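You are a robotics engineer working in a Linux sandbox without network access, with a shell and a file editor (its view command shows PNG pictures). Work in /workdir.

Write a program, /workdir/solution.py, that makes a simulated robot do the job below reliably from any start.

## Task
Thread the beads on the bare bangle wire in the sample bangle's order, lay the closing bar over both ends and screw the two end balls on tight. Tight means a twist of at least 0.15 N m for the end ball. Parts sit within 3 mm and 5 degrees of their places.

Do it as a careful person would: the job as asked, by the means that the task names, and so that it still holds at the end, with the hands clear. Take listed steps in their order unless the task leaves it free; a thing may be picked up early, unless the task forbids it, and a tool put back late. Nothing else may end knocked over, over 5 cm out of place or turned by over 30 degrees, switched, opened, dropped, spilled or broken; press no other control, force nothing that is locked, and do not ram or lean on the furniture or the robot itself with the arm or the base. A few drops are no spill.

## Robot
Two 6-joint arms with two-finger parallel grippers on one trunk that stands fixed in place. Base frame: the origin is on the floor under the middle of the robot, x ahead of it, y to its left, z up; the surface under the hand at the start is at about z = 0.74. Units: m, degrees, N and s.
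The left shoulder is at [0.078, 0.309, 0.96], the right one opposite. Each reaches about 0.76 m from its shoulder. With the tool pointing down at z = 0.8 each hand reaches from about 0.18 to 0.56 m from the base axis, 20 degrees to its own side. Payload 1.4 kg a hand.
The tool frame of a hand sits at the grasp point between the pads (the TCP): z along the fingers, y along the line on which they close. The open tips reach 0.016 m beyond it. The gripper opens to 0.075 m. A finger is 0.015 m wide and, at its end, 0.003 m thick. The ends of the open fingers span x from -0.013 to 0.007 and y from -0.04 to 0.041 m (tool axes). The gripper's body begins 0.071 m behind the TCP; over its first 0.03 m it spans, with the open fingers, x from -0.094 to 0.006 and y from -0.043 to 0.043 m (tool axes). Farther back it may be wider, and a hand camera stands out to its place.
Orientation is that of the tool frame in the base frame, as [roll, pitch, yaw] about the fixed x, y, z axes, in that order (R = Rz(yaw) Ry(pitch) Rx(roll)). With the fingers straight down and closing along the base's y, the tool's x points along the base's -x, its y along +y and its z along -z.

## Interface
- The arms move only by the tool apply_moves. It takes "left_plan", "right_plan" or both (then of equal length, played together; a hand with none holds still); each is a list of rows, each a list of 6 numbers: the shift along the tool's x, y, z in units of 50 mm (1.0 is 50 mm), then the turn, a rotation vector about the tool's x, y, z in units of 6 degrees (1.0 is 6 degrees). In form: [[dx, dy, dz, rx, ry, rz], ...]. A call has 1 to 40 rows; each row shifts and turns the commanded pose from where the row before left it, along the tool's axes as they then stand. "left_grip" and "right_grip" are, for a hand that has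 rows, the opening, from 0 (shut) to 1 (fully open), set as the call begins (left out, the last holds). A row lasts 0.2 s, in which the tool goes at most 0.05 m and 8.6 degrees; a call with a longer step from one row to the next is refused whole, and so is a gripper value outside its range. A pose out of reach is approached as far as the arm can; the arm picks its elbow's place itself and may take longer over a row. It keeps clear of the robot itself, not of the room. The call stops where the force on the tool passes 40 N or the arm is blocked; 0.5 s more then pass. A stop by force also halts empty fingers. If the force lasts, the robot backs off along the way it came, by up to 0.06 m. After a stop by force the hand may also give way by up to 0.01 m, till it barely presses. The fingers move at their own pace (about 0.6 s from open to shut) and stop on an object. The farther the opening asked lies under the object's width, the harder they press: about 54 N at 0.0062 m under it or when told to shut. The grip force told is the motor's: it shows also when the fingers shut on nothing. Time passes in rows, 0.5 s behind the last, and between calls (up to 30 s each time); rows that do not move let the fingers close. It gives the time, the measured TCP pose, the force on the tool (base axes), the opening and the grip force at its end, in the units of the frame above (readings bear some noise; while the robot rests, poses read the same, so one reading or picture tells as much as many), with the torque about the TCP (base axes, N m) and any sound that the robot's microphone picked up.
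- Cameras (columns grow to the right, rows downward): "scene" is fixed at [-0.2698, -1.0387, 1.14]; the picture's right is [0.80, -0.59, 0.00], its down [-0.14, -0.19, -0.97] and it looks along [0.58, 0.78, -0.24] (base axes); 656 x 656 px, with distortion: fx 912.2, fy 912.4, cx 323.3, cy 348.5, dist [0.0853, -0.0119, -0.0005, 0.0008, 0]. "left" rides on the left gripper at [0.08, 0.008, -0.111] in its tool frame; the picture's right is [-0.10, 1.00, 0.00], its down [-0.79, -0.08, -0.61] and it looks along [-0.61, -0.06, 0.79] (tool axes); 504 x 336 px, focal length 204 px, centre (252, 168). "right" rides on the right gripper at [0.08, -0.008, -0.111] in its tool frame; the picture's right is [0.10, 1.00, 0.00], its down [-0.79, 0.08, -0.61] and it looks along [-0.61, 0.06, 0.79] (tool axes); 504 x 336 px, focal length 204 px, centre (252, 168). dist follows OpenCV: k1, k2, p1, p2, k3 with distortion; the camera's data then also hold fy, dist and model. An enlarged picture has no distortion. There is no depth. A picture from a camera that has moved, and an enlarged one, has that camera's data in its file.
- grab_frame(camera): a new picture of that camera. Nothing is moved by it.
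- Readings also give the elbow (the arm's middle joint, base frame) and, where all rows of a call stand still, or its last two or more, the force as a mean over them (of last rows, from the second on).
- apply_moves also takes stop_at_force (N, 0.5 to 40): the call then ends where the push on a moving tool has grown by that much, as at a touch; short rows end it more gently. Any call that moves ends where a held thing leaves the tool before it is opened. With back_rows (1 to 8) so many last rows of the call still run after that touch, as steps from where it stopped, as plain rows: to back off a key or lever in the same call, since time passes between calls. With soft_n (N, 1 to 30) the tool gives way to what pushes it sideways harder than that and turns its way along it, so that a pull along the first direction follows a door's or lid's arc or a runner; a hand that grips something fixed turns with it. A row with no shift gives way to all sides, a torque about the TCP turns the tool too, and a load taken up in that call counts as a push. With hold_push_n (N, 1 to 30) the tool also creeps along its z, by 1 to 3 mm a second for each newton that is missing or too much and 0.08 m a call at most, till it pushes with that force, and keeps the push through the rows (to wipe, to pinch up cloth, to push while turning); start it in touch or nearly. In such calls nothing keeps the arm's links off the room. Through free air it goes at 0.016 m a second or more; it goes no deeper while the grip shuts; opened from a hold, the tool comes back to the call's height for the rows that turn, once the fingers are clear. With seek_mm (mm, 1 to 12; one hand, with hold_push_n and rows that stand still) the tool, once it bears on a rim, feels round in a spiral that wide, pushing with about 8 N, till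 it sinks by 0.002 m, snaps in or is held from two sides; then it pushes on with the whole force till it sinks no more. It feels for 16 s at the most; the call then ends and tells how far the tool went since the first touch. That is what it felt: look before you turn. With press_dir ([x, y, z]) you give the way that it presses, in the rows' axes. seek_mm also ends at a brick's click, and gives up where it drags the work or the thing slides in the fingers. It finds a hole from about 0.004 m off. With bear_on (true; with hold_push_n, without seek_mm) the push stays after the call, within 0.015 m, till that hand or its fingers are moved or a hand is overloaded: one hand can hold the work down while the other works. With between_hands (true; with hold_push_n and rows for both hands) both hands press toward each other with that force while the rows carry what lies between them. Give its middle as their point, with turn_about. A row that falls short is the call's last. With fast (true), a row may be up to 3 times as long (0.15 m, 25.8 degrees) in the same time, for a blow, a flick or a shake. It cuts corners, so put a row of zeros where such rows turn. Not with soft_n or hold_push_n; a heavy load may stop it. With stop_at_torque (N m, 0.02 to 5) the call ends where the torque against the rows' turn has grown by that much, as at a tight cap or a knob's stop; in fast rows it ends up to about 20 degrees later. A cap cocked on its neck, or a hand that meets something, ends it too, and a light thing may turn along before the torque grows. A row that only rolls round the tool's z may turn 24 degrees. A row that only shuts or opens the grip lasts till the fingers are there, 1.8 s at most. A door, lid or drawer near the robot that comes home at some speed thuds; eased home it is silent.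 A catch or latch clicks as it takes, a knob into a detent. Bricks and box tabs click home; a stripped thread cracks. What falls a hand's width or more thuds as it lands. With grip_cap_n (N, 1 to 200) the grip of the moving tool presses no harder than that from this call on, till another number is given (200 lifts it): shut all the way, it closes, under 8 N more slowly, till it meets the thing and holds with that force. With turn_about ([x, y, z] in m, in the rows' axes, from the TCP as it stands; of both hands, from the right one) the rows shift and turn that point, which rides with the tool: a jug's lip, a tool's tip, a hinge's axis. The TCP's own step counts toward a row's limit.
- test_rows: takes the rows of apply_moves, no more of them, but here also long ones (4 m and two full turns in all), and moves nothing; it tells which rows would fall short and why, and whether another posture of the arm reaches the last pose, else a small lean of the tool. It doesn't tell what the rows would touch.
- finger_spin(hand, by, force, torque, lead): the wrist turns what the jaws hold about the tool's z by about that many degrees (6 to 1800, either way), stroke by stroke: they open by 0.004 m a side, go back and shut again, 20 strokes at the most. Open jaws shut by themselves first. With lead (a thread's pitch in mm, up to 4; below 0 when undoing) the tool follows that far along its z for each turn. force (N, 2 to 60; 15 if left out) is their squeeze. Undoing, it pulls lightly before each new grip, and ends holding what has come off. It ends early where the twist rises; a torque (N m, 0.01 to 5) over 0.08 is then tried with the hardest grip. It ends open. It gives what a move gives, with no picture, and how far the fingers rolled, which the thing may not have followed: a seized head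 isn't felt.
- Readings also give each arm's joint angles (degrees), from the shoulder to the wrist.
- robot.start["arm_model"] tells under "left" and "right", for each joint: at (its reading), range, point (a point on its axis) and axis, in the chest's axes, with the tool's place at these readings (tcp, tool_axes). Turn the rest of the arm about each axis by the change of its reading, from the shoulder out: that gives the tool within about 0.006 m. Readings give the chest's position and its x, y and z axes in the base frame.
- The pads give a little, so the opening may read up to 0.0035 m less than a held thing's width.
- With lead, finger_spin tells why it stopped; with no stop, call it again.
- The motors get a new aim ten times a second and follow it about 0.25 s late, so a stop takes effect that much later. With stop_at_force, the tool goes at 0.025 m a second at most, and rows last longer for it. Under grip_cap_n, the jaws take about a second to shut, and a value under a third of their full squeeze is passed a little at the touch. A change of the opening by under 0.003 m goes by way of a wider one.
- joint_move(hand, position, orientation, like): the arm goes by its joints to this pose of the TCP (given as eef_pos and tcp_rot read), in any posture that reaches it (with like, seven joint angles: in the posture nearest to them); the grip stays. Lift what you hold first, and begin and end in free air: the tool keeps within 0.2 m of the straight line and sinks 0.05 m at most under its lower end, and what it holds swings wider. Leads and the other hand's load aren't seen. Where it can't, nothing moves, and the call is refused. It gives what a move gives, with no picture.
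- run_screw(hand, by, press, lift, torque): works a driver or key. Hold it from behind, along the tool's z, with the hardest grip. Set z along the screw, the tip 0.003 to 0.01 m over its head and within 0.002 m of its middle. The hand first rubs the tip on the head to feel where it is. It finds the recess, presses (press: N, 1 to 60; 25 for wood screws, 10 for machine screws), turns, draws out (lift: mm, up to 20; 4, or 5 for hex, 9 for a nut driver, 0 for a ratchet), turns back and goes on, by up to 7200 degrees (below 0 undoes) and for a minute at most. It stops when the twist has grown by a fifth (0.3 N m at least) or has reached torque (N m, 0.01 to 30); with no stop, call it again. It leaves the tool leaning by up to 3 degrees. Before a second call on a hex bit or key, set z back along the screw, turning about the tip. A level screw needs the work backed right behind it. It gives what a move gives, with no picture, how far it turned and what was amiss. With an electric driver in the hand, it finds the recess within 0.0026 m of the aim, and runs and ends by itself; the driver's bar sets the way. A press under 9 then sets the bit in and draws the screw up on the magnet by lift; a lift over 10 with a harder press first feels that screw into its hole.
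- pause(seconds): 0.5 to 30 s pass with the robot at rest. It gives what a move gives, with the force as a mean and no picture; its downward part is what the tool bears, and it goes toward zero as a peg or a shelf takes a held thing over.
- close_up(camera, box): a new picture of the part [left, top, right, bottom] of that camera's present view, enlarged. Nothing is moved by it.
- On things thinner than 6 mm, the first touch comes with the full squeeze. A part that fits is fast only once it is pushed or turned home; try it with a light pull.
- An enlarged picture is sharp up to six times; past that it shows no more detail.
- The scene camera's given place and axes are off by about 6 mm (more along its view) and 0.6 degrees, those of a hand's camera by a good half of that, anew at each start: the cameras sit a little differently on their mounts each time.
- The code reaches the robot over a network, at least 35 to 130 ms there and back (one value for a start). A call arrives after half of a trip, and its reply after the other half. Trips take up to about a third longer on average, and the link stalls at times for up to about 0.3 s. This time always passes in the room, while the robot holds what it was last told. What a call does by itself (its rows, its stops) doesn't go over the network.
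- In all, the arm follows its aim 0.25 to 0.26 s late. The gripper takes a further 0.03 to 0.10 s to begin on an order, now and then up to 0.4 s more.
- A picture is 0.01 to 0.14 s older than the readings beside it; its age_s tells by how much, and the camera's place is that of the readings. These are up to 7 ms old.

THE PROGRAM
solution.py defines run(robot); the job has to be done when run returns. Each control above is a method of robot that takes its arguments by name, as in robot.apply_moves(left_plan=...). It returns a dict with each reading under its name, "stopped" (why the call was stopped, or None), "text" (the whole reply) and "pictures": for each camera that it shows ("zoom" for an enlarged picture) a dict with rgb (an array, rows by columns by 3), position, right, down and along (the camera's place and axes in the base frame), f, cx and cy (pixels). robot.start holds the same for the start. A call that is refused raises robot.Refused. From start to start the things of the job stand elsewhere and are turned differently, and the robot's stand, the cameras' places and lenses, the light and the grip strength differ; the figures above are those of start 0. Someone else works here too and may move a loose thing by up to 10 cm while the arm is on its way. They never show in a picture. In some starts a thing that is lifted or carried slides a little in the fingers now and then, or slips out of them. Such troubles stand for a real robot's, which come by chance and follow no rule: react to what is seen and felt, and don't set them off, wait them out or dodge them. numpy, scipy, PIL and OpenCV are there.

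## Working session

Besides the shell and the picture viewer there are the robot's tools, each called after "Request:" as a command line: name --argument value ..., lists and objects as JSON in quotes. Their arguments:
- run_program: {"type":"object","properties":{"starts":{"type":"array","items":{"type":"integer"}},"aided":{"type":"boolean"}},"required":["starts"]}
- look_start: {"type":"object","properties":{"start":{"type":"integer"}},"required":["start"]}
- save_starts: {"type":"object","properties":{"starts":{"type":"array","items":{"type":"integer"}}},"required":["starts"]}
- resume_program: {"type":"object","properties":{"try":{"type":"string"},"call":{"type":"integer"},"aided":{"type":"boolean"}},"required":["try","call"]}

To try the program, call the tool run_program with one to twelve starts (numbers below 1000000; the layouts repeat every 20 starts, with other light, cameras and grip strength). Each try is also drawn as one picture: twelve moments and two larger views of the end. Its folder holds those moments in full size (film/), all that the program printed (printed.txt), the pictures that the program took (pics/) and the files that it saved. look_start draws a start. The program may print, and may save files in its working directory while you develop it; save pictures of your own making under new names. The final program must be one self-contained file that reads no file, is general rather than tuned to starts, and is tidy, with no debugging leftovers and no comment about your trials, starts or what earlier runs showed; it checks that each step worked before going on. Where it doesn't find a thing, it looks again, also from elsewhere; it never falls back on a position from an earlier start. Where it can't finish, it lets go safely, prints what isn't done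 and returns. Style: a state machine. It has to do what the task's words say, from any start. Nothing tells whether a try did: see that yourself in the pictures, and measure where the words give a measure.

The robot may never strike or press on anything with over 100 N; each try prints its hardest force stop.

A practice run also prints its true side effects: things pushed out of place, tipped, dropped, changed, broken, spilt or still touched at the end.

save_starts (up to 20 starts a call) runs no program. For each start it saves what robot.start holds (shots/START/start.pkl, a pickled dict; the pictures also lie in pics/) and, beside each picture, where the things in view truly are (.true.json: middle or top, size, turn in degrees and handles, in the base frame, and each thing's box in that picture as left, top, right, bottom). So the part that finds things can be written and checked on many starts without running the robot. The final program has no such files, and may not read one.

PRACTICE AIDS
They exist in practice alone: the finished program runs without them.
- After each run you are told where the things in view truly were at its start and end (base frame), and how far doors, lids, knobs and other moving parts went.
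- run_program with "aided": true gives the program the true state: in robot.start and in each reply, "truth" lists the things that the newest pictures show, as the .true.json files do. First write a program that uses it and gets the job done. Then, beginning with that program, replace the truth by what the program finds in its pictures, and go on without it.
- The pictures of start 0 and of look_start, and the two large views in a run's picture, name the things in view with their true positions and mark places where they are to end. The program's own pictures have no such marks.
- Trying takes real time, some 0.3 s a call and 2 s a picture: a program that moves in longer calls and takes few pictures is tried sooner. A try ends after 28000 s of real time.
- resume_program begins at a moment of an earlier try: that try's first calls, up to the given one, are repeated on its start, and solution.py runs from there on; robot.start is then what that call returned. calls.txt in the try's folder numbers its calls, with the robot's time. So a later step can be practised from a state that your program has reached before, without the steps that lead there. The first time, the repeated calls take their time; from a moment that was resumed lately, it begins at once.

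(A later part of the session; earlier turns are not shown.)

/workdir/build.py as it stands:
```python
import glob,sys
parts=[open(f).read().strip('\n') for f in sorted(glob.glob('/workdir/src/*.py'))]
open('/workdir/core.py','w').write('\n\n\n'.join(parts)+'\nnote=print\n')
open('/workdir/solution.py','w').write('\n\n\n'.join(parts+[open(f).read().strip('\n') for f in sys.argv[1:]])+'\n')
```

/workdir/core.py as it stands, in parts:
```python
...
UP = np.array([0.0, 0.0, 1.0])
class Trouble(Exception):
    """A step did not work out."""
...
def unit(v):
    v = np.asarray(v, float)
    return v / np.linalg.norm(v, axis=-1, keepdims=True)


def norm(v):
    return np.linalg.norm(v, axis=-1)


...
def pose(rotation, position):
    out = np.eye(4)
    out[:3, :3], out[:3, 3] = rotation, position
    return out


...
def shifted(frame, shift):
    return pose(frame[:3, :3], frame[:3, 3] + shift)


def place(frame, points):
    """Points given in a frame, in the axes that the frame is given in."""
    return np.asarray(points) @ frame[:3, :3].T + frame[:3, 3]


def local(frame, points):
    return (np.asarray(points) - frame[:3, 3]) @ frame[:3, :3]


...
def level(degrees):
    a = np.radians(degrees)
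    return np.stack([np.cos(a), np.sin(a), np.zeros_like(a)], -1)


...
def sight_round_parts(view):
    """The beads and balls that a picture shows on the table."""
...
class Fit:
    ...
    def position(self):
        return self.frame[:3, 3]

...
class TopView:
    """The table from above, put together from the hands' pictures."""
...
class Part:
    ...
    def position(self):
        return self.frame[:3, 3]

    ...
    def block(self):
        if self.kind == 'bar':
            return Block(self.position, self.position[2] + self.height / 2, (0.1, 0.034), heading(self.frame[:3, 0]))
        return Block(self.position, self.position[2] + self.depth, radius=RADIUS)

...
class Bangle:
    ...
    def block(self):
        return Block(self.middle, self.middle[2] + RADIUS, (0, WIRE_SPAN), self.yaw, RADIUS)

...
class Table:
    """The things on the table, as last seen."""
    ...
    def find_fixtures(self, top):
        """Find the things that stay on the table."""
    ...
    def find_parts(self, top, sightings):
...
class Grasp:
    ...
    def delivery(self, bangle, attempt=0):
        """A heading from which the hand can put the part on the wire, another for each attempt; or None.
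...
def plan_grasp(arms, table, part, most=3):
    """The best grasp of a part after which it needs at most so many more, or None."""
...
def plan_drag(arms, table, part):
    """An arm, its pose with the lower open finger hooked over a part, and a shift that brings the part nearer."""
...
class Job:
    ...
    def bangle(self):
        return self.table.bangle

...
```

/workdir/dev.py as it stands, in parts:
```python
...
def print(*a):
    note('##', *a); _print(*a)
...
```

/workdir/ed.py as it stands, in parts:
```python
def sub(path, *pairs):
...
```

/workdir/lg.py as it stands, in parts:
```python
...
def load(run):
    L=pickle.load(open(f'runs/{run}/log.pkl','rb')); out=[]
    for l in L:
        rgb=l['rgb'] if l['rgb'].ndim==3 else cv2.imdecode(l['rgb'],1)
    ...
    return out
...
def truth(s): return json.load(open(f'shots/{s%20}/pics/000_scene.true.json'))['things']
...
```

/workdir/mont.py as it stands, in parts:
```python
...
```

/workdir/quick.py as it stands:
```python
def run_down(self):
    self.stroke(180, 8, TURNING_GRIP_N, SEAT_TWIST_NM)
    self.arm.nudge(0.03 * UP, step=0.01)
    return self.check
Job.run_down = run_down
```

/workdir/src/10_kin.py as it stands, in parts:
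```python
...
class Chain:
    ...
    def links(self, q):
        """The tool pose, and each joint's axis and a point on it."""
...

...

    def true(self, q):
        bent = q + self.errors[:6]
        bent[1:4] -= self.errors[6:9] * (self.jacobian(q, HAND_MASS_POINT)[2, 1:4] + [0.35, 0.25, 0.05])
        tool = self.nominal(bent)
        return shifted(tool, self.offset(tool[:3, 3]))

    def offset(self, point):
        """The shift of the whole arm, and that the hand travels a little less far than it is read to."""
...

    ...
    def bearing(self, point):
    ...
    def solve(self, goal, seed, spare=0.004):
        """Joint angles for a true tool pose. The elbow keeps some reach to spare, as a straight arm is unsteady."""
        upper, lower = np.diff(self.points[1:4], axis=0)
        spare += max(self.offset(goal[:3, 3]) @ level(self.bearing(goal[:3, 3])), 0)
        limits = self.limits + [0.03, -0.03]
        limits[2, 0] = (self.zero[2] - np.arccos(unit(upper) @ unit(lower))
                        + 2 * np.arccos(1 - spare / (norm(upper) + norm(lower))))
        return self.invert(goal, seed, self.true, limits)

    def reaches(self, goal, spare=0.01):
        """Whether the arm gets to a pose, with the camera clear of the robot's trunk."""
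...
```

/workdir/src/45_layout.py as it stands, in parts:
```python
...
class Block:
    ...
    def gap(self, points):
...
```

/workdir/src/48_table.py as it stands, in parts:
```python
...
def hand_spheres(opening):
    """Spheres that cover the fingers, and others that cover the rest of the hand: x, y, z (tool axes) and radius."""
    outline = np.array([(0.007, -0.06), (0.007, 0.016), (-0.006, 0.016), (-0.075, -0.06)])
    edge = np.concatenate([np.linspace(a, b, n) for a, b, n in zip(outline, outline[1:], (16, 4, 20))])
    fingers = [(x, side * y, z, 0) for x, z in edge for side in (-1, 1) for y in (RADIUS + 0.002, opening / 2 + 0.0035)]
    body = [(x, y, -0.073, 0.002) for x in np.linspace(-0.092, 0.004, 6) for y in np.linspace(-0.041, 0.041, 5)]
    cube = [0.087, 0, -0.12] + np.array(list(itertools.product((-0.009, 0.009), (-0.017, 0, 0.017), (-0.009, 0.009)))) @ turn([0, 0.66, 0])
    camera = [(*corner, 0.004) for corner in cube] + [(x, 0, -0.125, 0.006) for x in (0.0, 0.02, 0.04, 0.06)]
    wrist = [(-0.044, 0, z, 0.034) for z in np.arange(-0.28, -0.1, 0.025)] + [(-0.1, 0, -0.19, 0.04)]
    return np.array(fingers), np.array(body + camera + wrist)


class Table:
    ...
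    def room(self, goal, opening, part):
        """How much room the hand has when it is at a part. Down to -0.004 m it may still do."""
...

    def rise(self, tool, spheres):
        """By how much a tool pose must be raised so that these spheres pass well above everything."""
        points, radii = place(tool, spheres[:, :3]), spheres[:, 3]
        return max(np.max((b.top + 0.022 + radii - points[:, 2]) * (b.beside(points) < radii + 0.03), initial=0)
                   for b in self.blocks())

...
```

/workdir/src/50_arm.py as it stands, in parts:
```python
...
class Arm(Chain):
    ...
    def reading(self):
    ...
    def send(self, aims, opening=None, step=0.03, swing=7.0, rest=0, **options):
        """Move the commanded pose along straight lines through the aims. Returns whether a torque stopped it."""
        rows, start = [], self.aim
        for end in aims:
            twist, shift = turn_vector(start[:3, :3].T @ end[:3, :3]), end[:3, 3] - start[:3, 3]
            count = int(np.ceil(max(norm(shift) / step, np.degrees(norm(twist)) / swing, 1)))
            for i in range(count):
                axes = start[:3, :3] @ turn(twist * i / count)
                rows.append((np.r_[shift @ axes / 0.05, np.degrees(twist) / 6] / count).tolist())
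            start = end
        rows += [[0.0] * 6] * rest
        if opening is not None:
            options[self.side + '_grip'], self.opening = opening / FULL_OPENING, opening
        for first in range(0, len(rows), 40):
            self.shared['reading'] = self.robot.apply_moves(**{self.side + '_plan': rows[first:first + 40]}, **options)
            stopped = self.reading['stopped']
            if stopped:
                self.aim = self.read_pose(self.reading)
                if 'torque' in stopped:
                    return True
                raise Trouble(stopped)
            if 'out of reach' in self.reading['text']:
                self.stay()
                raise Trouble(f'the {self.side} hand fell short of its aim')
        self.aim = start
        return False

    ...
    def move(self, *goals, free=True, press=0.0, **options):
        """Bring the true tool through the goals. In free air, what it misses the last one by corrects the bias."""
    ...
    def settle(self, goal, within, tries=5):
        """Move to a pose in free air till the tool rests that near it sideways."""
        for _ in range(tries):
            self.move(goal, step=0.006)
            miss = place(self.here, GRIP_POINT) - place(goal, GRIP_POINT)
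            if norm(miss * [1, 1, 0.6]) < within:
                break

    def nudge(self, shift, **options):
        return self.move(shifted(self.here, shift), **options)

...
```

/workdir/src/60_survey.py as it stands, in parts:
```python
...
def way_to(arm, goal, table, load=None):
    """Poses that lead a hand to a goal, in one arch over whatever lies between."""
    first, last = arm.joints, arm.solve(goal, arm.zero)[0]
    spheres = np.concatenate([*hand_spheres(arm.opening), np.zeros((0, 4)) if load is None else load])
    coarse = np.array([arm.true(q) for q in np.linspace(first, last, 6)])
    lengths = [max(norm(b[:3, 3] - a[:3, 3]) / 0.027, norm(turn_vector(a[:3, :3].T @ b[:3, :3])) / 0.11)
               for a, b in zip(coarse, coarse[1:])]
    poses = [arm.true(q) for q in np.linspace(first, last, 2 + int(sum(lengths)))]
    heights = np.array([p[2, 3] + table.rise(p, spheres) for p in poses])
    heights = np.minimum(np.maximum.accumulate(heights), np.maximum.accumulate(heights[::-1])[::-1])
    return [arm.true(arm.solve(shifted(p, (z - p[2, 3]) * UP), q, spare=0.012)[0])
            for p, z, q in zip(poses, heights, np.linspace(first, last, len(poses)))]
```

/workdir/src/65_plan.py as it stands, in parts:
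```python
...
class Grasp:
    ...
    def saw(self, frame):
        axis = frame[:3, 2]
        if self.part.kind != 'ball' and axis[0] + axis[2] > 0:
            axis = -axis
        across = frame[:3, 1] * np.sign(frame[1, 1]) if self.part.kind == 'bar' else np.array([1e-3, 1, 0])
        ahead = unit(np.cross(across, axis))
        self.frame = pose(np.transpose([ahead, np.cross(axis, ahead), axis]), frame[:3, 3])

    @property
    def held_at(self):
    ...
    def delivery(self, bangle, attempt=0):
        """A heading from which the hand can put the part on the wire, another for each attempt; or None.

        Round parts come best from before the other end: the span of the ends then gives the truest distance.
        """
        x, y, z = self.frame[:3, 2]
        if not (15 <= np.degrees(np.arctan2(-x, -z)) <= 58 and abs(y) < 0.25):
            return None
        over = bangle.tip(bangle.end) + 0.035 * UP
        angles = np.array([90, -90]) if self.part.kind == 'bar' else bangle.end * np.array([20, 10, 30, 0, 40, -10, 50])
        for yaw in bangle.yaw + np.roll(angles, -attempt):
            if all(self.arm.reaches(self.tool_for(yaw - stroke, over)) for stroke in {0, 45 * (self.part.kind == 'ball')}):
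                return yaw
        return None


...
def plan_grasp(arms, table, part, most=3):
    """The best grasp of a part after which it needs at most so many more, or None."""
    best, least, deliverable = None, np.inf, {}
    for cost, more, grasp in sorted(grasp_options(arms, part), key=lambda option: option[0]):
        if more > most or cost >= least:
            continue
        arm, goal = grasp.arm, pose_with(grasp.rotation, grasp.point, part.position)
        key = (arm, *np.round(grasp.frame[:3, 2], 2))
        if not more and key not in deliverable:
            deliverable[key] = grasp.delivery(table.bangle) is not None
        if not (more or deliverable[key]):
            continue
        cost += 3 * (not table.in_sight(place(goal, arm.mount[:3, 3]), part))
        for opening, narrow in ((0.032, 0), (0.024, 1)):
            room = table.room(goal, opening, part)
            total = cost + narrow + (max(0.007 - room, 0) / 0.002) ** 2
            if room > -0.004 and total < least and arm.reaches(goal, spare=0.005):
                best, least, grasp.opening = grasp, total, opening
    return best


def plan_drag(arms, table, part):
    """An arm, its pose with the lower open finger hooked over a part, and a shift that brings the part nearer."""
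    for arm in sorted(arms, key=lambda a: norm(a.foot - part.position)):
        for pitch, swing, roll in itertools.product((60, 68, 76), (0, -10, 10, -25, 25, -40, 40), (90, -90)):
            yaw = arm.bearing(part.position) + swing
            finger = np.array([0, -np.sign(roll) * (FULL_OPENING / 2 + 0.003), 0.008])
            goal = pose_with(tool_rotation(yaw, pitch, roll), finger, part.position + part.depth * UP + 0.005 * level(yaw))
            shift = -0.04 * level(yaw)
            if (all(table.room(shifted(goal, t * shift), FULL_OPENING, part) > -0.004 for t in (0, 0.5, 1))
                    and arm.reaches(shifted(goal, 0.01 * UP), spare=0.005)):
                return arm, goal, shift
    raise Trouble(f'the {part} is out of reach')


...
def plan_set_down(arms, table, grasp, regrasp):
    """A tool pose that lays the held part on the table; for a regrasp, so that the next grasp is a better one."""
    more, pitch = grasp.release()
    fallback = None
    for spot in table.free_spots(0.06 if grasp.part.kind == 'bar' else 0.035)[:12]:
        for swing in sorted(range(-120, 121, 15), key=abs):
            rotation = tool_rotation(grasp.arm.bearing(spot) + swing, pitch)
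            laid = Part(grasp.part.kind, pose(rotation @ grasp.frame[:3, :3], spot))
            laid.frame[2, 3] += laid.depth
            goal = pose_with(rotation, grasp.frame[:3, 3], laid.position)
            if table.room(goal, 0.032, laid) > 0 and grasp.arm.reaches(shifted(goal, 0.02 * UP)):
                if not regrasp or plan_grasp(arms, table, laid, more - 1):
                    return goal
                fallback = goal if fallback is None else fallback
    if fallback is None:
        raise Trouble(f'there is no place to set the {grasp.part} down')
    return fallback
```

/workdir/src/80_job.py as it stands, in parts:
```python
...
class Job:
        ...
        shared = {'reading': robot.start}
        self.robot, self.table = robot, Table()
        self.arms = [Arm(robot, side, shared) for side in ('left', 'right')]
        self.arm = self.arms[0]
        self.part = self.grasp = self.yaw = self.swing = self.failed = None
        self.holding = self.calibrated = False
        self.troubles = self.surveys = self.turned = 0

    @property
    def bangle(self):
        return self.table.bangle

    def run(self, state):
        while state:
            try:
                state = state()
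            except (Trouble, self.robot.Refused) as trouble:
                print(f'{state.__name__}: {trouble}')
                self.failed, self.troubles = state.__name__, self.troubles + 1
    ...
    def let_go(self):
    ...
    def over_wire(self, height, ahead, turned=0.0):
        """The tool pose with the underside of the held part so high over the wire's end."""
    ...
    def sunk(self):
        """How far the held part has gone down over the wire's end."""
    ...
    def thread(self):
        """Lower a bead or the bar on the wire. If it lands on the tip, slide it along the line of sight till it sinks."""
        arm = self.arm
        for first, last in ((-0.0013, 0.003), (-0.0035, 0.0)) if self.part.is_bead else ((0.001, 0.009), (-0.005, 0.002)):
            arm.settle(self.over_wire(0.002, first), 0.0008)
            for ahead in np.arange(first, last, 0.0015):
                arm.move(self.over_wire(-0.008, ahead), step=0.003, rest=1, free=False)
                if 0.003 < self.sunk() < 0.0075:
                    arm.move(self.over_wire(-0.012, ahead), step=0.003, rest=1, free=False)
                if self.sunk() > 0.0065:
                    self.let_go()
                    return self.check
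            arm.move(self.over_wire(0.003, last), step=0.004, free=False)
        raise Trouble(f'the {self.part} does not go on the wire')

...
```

View /workdir/tmp/a.jpg

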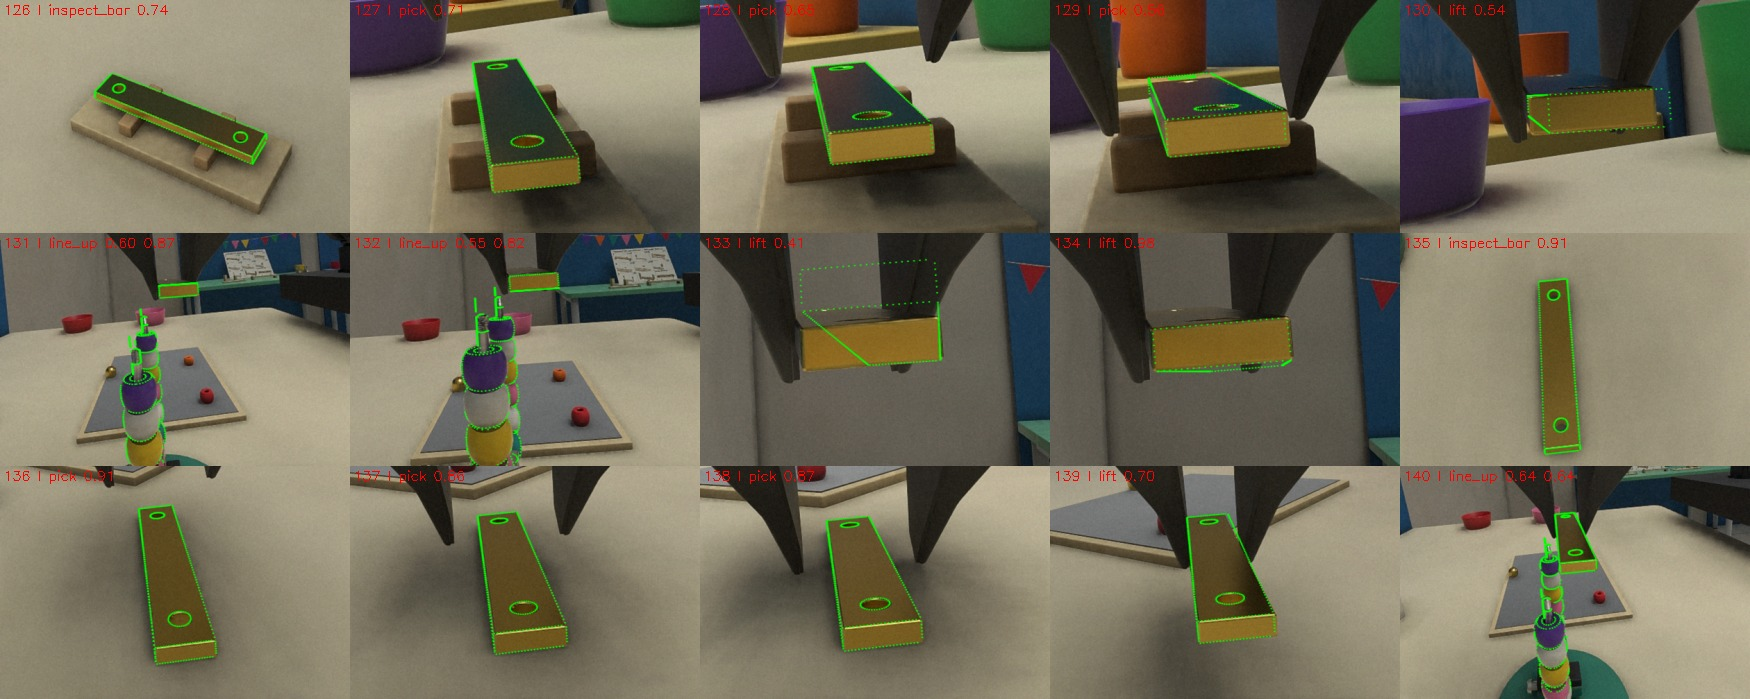

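```bash
cd /workdir && cp -r src old/src_028 && python3 - <<'E'
from ed import sub
sub('src/10_kin.py','''        spare += max(self.offset(goal[:3, 3]) @ level(self.bearing(goal[:3, 3])), 0)
''','''        outward = self.offset(goal[:3, 3]) @ level(self.bearing(goal[:3, 3]))
        spare += max(outward, -outward - 0.008, 0)
''',
'''    def true(self, q):
''','''    def wrist_spheres(self, q):
        """Spheres that cover the wrist and the forearm's end: x, y, z (tool axes) and radius."""
        tool, axes, points = self.links(q)
        middle = points[4] - 0.039 * axes[4]
        centres = [*np.linspace(points[5], middle, 3), *np.linspace(middle, points[3], 4),
                   *np.linspace(middle, middle + 0.07 * axes[4], 4), *np.linspace(points[3], points[2], 10)[:4]]
        return np.c_[local(tool, centres), np.full(len(centres), 0.035)]

    def true(self, q):
''')
sub('src/48_table.py','''    wrist = [(-0.044, 0, z, 0.034) for z in np.arange(-0.28, -0.1, 0.025)] + [(-0.1, 0, -0.19, 0.04)]
    return np.array(fingers), np.array(body + camera + wrist)''','''    motor = [(-0.044, 0, z, 0.034) for z in (-0.105, -0.13)]
    return np.array(fingers), np.array(body + camera + motor)''',
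'''    def rise(self''','''    def admits(self, arm, goal, spare=0.01):
        """Whether an arm reaches a pose, with its wrist clear of the tall things."""
        wrist = arm.wrist_spheres(arm.solve(goal, arm.zero, spare)[0])
        gaps = [block.gap(place(goal, wrist[:, :3])) - wrist[:, 3] for block in self.fixtures + [self.TRUNK]]
        return np.min(gaps) > 0.008 and arm.reaches(goal, spare)

    def rise(self''')
sub('src/60_survey.py',('    poses = [arm.true(q) for q in np.linspace(first, last, 2 +',None),'''    postures = np.linspace(first, last, 2 + int(sum(lengths)))
    poses = [arm.true(q) for q in postures]
    heights = np.array([p[2, 3] + table.rise(p, np.r_[spheres, arm.wrist_spheres(q)]) for p, q in zip(poses, postures)])
    heights = np.minimum(np.maximum.accumulate(heights), np.maximum.accumulate(heights[::-1])[::-1])
    return [arm.true(arm.solve(shifted(p, (z - p[2, 3]) * UP), q, spare=0.012)[0]) for p, z, q in zip(poses, heights, postures)]
''')
sub('src/65_plan.py','total < least and arm.reaches(goal, spare=0.005)','total < least and table.admits(arm, goal, spare=0.005)',
 'and arm.reaches(shifted(goal, 0.01 * UP), spare=0.005)):','and all(table.admits(arm, shifted(goal, by), spare=0.005) for by in (0.01 * UP, shift))):',
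 'if table.room(goal, 0.032, laid) > 0 and grasp.arm.reaches(shifted(goal, 0.02 * UP)):','if table.room(goal, 0.032, laid) > 0 and all(table.admits(grasp.arm, shifted(goal, z * UP)) for z in (0, 0.02)):',
 ("        across = frame[:3, 1] *","\n    @property\n    def held_at"),'''        across = frame[:3, 1] * np.sign(frame[1, 1]) if self.part.kind == 'bar' else np.array([1e-3, 1, 0])
        ahead = unit(np.cross(np.clip(across, -0.025, [0.025, 1, 0.025]), axis))
        between_pads = np.clip(frame[:3, 3], [-1, -0.001, -1], [1, 0.001, 1])
        self.frame = pose(np.transpose([ahead, np.cross(axis, ahead), axis]), between_pads)
''',
 '''the span of the ends then gives the truest distance.
''','''the span of the ends then gives the truest distance.
        The bar must be held so that the camera sees its top.
''',
 "<= 58 and abs(y)","<= (47 if self.part.kind == 'bar' else 58) and abs(y)")
sub('src/50_arm.py',"if 'out of reach' in self.reading['text']:","if 'out of reach' in self.reading['text'] or 'leant on' in self.reading['text']:",
'''            if norm(miss * [1, 1, 0.6]) < within:
                break
''','''            if norm(miss * [1, 1, 0.6]) < within:
                return
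        if norm(miss) > within + 0.004:
            raise Trouble(f'the {self.side} hand does not get to its place')
''')
sub('src/80_job.py',("        for first, last in ((-0.0013","        raise Trouble(f'the {self.part} does not go on"),'''        for first in (-0.0011, -0.0032, 0.001) if self.part.is_bead else (0.0024, 0.0048, 0.0):
            arm.settle(self.over_wire(0.002, first), 0.0008)
            for ahead in first + np.array([0, 0.0015, 0.003]):
                arm.move(self.over_wire(-0.008, ahead), step=0.003, rest=1, free=False)
                if 0.003 < self.sunk() < 0.0075:
                    arm.move(self.over_wire(-0.012, ahead), step=0.003, rest=1, free=False)
                if self.sunk() > 0.0065:
                    self.let_go()
                    return self.check
            arm.move(self.over_wire(0.003, ahead), step=0.004, free=False)
''')
E
python3 build.py; cat an40.py; cat src/45_layout.py; ls tmp/sv_* | wc -l; cat mkcache.py
```

```text
from lg import *
from multiprocessing import Pool
def go(f):
    V=pickle.load(open(f,'rb')); s=int(f.split('start')[1][:-4])
    S=[g for v in V for g in sight_round_parts(v)]
    T=Table(); top=TopView(V,.075)
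    try: T.take_stock(top,S)
    except Trouble as e: return f,e,[(p.middle,p.size) for p in top.patches(is_stand,STAND_TOP_Z,smooth=13)]
    arms=list(dict.fromkeys(v.chain for v in V)); out=[]
    pickle.dump((T,arms),open(f'tmp/tb_{s}.pkl','wb'))
    for p in T.parts:
        if p.kind in('red','blue','orange'): continue
        T.bangle.count=12 if p.kind=='bar' else (13 if p.kind=='ball' else 0)+(p.position[1]<0)
        g=plan_grasp(arms,T,p)
        if not g or g.delivery(T.bangle) is None:
            d=''
            if not g:
                try: plan_drag(arms,T,p); d='drag'
                except Trouble: d='NO DRAG'
            out.append(f"{p.kind} {(p.position*1e3).round()} {'regrasp' if g else d}")
    return s,out
for r in Pool(2).map(go,sorted(glob.glob('tmp/sv_*.pkl'))): print(*r)
# ---------------------------------------------------------------- the things on the table

STAND_RADIUS = 0.05
STAND_TOP_Z = TABLE_Z + 0.012
BOARD_SIZE = np.array([0.22, 0.17])
SAMPLE_TOP_Z = TABLE_Z + 0.15
CHARM_DROP = 0.08
# The beads on one side of a bangle, from the charm up: to the side, below the wire's ends (m), and their lean (degrees).
BEAD_PLACES = [(0.02, 0.0775, 57), (0.029, 0.068, 36), (0.035, 0.056, 14), (0.036, 0.043, 0), (0.036, 0.0305, 0),
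               (0.036, 0.0185, 0)]


@dataclass(eq=False)
class Block:
    """An upright box with round corners, which the hands keep clear of."""
    middle: np.ndarray
    top: float
    size: tuple = (0.0, 0.0)
    yaw: float = 0.0
    radius: float = 0.0

    def beside(self, points):
        axes = level(np.array([self.yaw, self.yaw + 90]))
        out = np.abs((points - self.middle) @ axes.T) - np.divide(self.size, 2)
        return norm(np.maximum(out, 0)) + np.minimum(out.max(-1), 0) - self.radius

    def gap(self, points):
        out = np.stack([self.beside(points), points[..., 2] - self.top], -1)
        return norm(np.maximum(out, 0)) + np.minimum(out.max(-1), 0)


class TopView:
    """The table from above, put together from the hands' pictures."""
    CELL = 0.002

    def __init__(self, views, opening):
        self.views = views
        self.tones = [tones(v.rgb) - np.float32(v.table_tone) for v in views]
        self.open = [1 - v.covered([place(v.tool, finger_corners(opening, s)) for s in (-1, 1)], 8) for v in views]

    def patches(self, test, z, share=0.6, smooth=3, nearness=0):
        """The patches on a level whose tones pass a test in most pictures, the largest first.

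        The greater the nearness, the more the near pictures count.
        """
        grid = np.stack(np.meshgrid(np.arange(0.16, 0.92, self.CELL), np.arange(-0.8, 0.8, self.CELL), z), -1)[:, :, 0]
        passed, shown = np.zeros((2,) + grid.shape[:2])
        for view, image, free in zip(self.views, self.tones, self.open):
            pixels = view.project(grid)
            weight = sample(free, pixels) * view.shows(grid) / norm(grid - view.eye) ** nearness
            passed += weight * sample(test(image).astype(np.float32), pixels)
            shown += weight
        mask = (passed > share * shown + 1e-3).astype(np.uint8)
        for operation in (cv2.MORPH_CLOSE, cv2.MORPH_OPEN):
            mask = cv2.morphologyEx(mask, operation, cv2.getStructuringElement(cv2.MORPH_ELLIPSE, (smooth, smooth)))
        outlines = cv2.findContours(mask, cv2.RETR_EXTERNAL, cv2.CHAIN_APPROX_SIMPLE)[0]
        blocks = []
        for outline in sorted(outlines, key=cv2.contourArea, reverse=True):
            middle, size, yaw = cv2.minAreaRect(grid[outline[:, 0, 1], outline[:, 0, 0], :2].astype(np.float32))
            blocks.append(Block(np.r_[middle, z], z, (max(size), min(size)), wrap(yaw + 90 * (size[1] > size[0]), 180)))
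        return blocks

    def stand(self):
        for patch in self.patches(is_stand, STAND_TOP_Z, smooth=13):
            if np.abs(np.array(patch.size) - 2 * STAND_RADIUS).max() < 0.014 and abs(patch.middle[1]) < 0.35:
                return Block(patch.middle, STAND_TOP_Z, radius=STAND_RADIUS)
        raise Trouble('the stand is not in sight')

    def boards(self):
        patches = self.patches(lambda t: (t[..., 0] < -0.15) & (norm(t[..., 1:] - [-0.05, 0.42]) < 0.2),
                               TABLE_Z + BOARD_HEIGHT, 0.5, 11)
        return [Block(p.middle, p.top, BOARD_SIZE, p.yaw) for p in patches
                if np.abs(p.size - BOARD_SIZE + 0.018).max() < 0.02]

    def cups(self):
        """Dishes, which show round at the height of their rim, and taller cups."""
        patches = self.patches(lambda t: norm(t[..., 1:]) > 0.7, TABLE_Z + 0.04, 0.8, 15)
        return [Block(p.middle, TABLE_Z + (0.04 if p.size[0] - p.size[1] < 0.016 else 0.11), (p.size[0] - p.size[1], 0),
                      p.yaw, p.size[1] / 2) for p in patches if 0.04 < p.size[1] < 0.16 and abs(p.middle[1]) > 0.35]

    def bar(self):
        best = None
        for patch in self.patches(lambda t: t[..., 0] + np.minimum(t[..., 2], 0) < -1.05, BAR_REST_Z, 0.4, 5, nearness=4):
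            shown = [v for v in self.views if v.shows(patch.middle, 40)]
            if shown and 0.05 < patch.size[0] < 0.135 and patch.size[1] < 0.06:
                view = min(shown, key=lambda v: norm(v.eye - patch.middle))
                fit = find_bar(view, patch.middle, patch.yaw + np.arange(-15, 16, 3), 0.025, 0.0005)
                best = max(best or fit, fit, key=lambda f: f.support)
        return best.frame if best and best.support > 0.45 else None

    def sample(self):
        """Roughly, the frame of the sample bangle: a red charm, beads and a gold bar before a dark board."""
        def spots(pairs):
            return np.array([[0, side * y, -drop] for side in (1, -1) for y, drop, *_ in pairs])
        signs = [(spots([(0, CHARM_DROP)]), lambda t: t[..., 1] > 0.7),
                 (spots([(0.01, 0.0095), (0.025, 0.0095), (0.036, 0)]), lambda t: t[..., 2] < -0.6),
                 (spots([(0.005, 0.052), (0.018, 0.047), (0.021, 0.037), (0.021, 0.027)]), is_charcoal),
                 (spots(BEAD_PLACES), lambda t: ~is_charcoal(t))]
        masks = [[cv2.GaussianBlur(test(image) * np.float32(free), (0, 0), 1.8) for _, test in signs]
                 for image, free in zip(self.tones, self.open)]

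        def best(places):
            frames = np.array([upright(yaw, p) for p in places for yaw in range(-70, 71, 5)])
            points = [np.einsum('fij,nj->fni', frames[:, :3, :3], p) + frames[:, None, :3, 3] for p, _ in signs]
            scores = sum(np.prod([(sample(m, view.project(p)) * view.shows(p)).mean(1) + 0.05
                                  for m, p in zip(its_masks, points)], 0) for view, its_masks in zip(self.views, masks))
            return frames[scores.argmax()]

        charms = [p.middle + CHARM_DROP * UP for p in self.patches(signs[0][1], SAMPLE_TOP_Z - CHARM_DROP, 0.3, 1)
                  if p.size[0] < 0.03]
        if not charms:
            raise Trouble('the sample bangle is not in sight')
        rough, steps = best(charms)[:3, 3], np.arange(-0.006, 0.0061, 0.002)
        return best([rough + [x, y, 0] for x in steps for y in steps])


def is_charcoal(tone):
    return (tone[..., 0] < -0.65) & (norm(tone[..., 1:] - [0, 0.25]) < 0.5)


def find_bar(view, middle, yaws, reach, pixel_size):
    """Fit the closing bar, which lies flat near a place with one of these headings."""
    edges = Edges(view, middle, reach + 0.056, pixel_size)
    frame, _ = max((edges.search(BAR, upright(yaw, middle), reach) for yaw in yaws),
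                   key=lambda found: found[1])
    frame[:3, 3] = meet_level(view.eye, frame[:3, 3] - view.eye, middle[2])
    return edges.fit(BAR, frame, depth=0.005, spin=5)
27
from lg import *
import os
from multiprocessing import Pool
def go(run):
    f=f'tmp/sv_{run}.pkl'
    if os.path.exists(f): return
    s=int(run.split('start')[1])
    if run.startswith('014'): V=pickle.load(open(f'tmp/c14_{s}.pkl','rb'))[0][:28]
    else:
        V=handviews(run)[:28]
        d=pickle.loads(pickle.load(open(f'runs/{run}/snaps.pkl','rb'))[1][2])
        for v in V:
            vars(v.chain).update({k:x for k,x in d['arms'][v.chain.side=='right'].items()}); v.put(v.chain.true(v.joints))
    pickle.dump(V,open(f,'wb'))
if __name__=='__main__':
    runs=[os.path.basename(r) for p in sys.argv[1:] for r in glob.glob(f'runs/{p}*')]
    Pool(2).map(go,runs)
```

```bash
cd /workdir && python3 mkcache.py 027 028 && cat > an40.py <<'E'
from lg import *
from multiprocessing import Pool
def go(f):
    V=pickle.load(open(f,'rb')); s=int(f.split('start')[1][:-4])
    S=[g for v in V for g in sight_round_parts(v)]
    T=Table(); top=TopView(V,.075)
    try: T.find_fixtures(top); T.find_parts(top,S)
    except Trouble as e: return f,e
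    arms=list(dict.fromkeys(v.chain for v in V)); out=[]
    pickle.dump((T,arms),open(f'tmp/tb_{s%20}.pkl','wb'))
    tr=[t for t in truth(s) if t['name'].endswith(('bead','ball','bar'))]
    for t in tr:
        k=t['name'].split()[0 if 'bead' in t['name'] else 1]
        if k not in('red','blue','orange') and not any(p.kind==k and norm((p.position-t['centre'])[:2])<.02 for p in T.parts): out.append(f"MISS {k} {t['centre']}")
    for p in T.parts:
        if p.kind in('red','blue','orange'): continue
        if not any(norm((p.position-t['centre'])[:2])<.02 for t in tr): out.append(f'ghost? {p.kind} {p.position}'); continue
        T.bangle.count=12 if p.kind=='bar' else (13 if p.kind=='ball' else 0)+(p.position[1]<0)
        g=plan_grasp(arms,T,p)
        if not g or g.delivery(T.bangle) is None:
            d=''
            if not g:
                try: plan_drag(arms,T,p); d='drag'
                except Trouble: d='NO DRAG'
            out.append(f"{p.kind} {(p.position[:2]*1e3).astype(int)} {'regrasp' if g else d}")
    return f[7:10],s,*out
for r in Pool(2).map(go,sorted(glob.glob('tmp/sv_'+(sys.argv[1] if len(sys.argv)>1 else '')+'*.pkl'),key=lambda f:int(f.split('start')[1][:-4])%20)): print(*r,sep='; ')
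E
time python3 an40.py
```

```text
024; 100
018; 0
022; 0
019; 0
028; 201; ghost? white [ 0.49  0.01  0.75]
014; 1
022; 1
019; 1
014; 2
028; 202
014; 3
028; 203
024; 103
018; 4
018; 5
028; 205
014; 6; bar [ 463  391] regrasp; pink [ 798  262] drag
019; 6; bar [ 461  391] regrasp; pink [ 795  258] drag
022; 6; bar [ 461  391] regrasp; pink [ 796  260] drag
028; 206; bar [ 461  387] regrasp; pink [ 790  256] drag
014; 7; bar [ 418  392] regrasp; white [ 711   65] drag
028; 207; bar [ 418  391] regrasp; white [ 711   63] drag
022; 7; bar [ 418  392] regrasp; white [ 711   65] drag
014; 8
022; 9
018; 9
027; 110
024; 111
014; 11
028; 211
027; 112
027; 113; ghost? white [ 0.69  0.47  0.75]
024; 114; ball [ 759  113] drag; ghost? white [ 0.71  0.59  0.75]
028; 214; ball [ 758  113] drag
019; 15
014; 15
014; 16; ball [627 -61] regrasp
014; 17; bar [ 607  346] regrasp
027; 118
real	5m12.460s
user	9m46.812s
sys	0m25.763s
```

```bash
cd /workdir
python3 build.py dev.py exp.py quick.py
```

```text
(no output)
```

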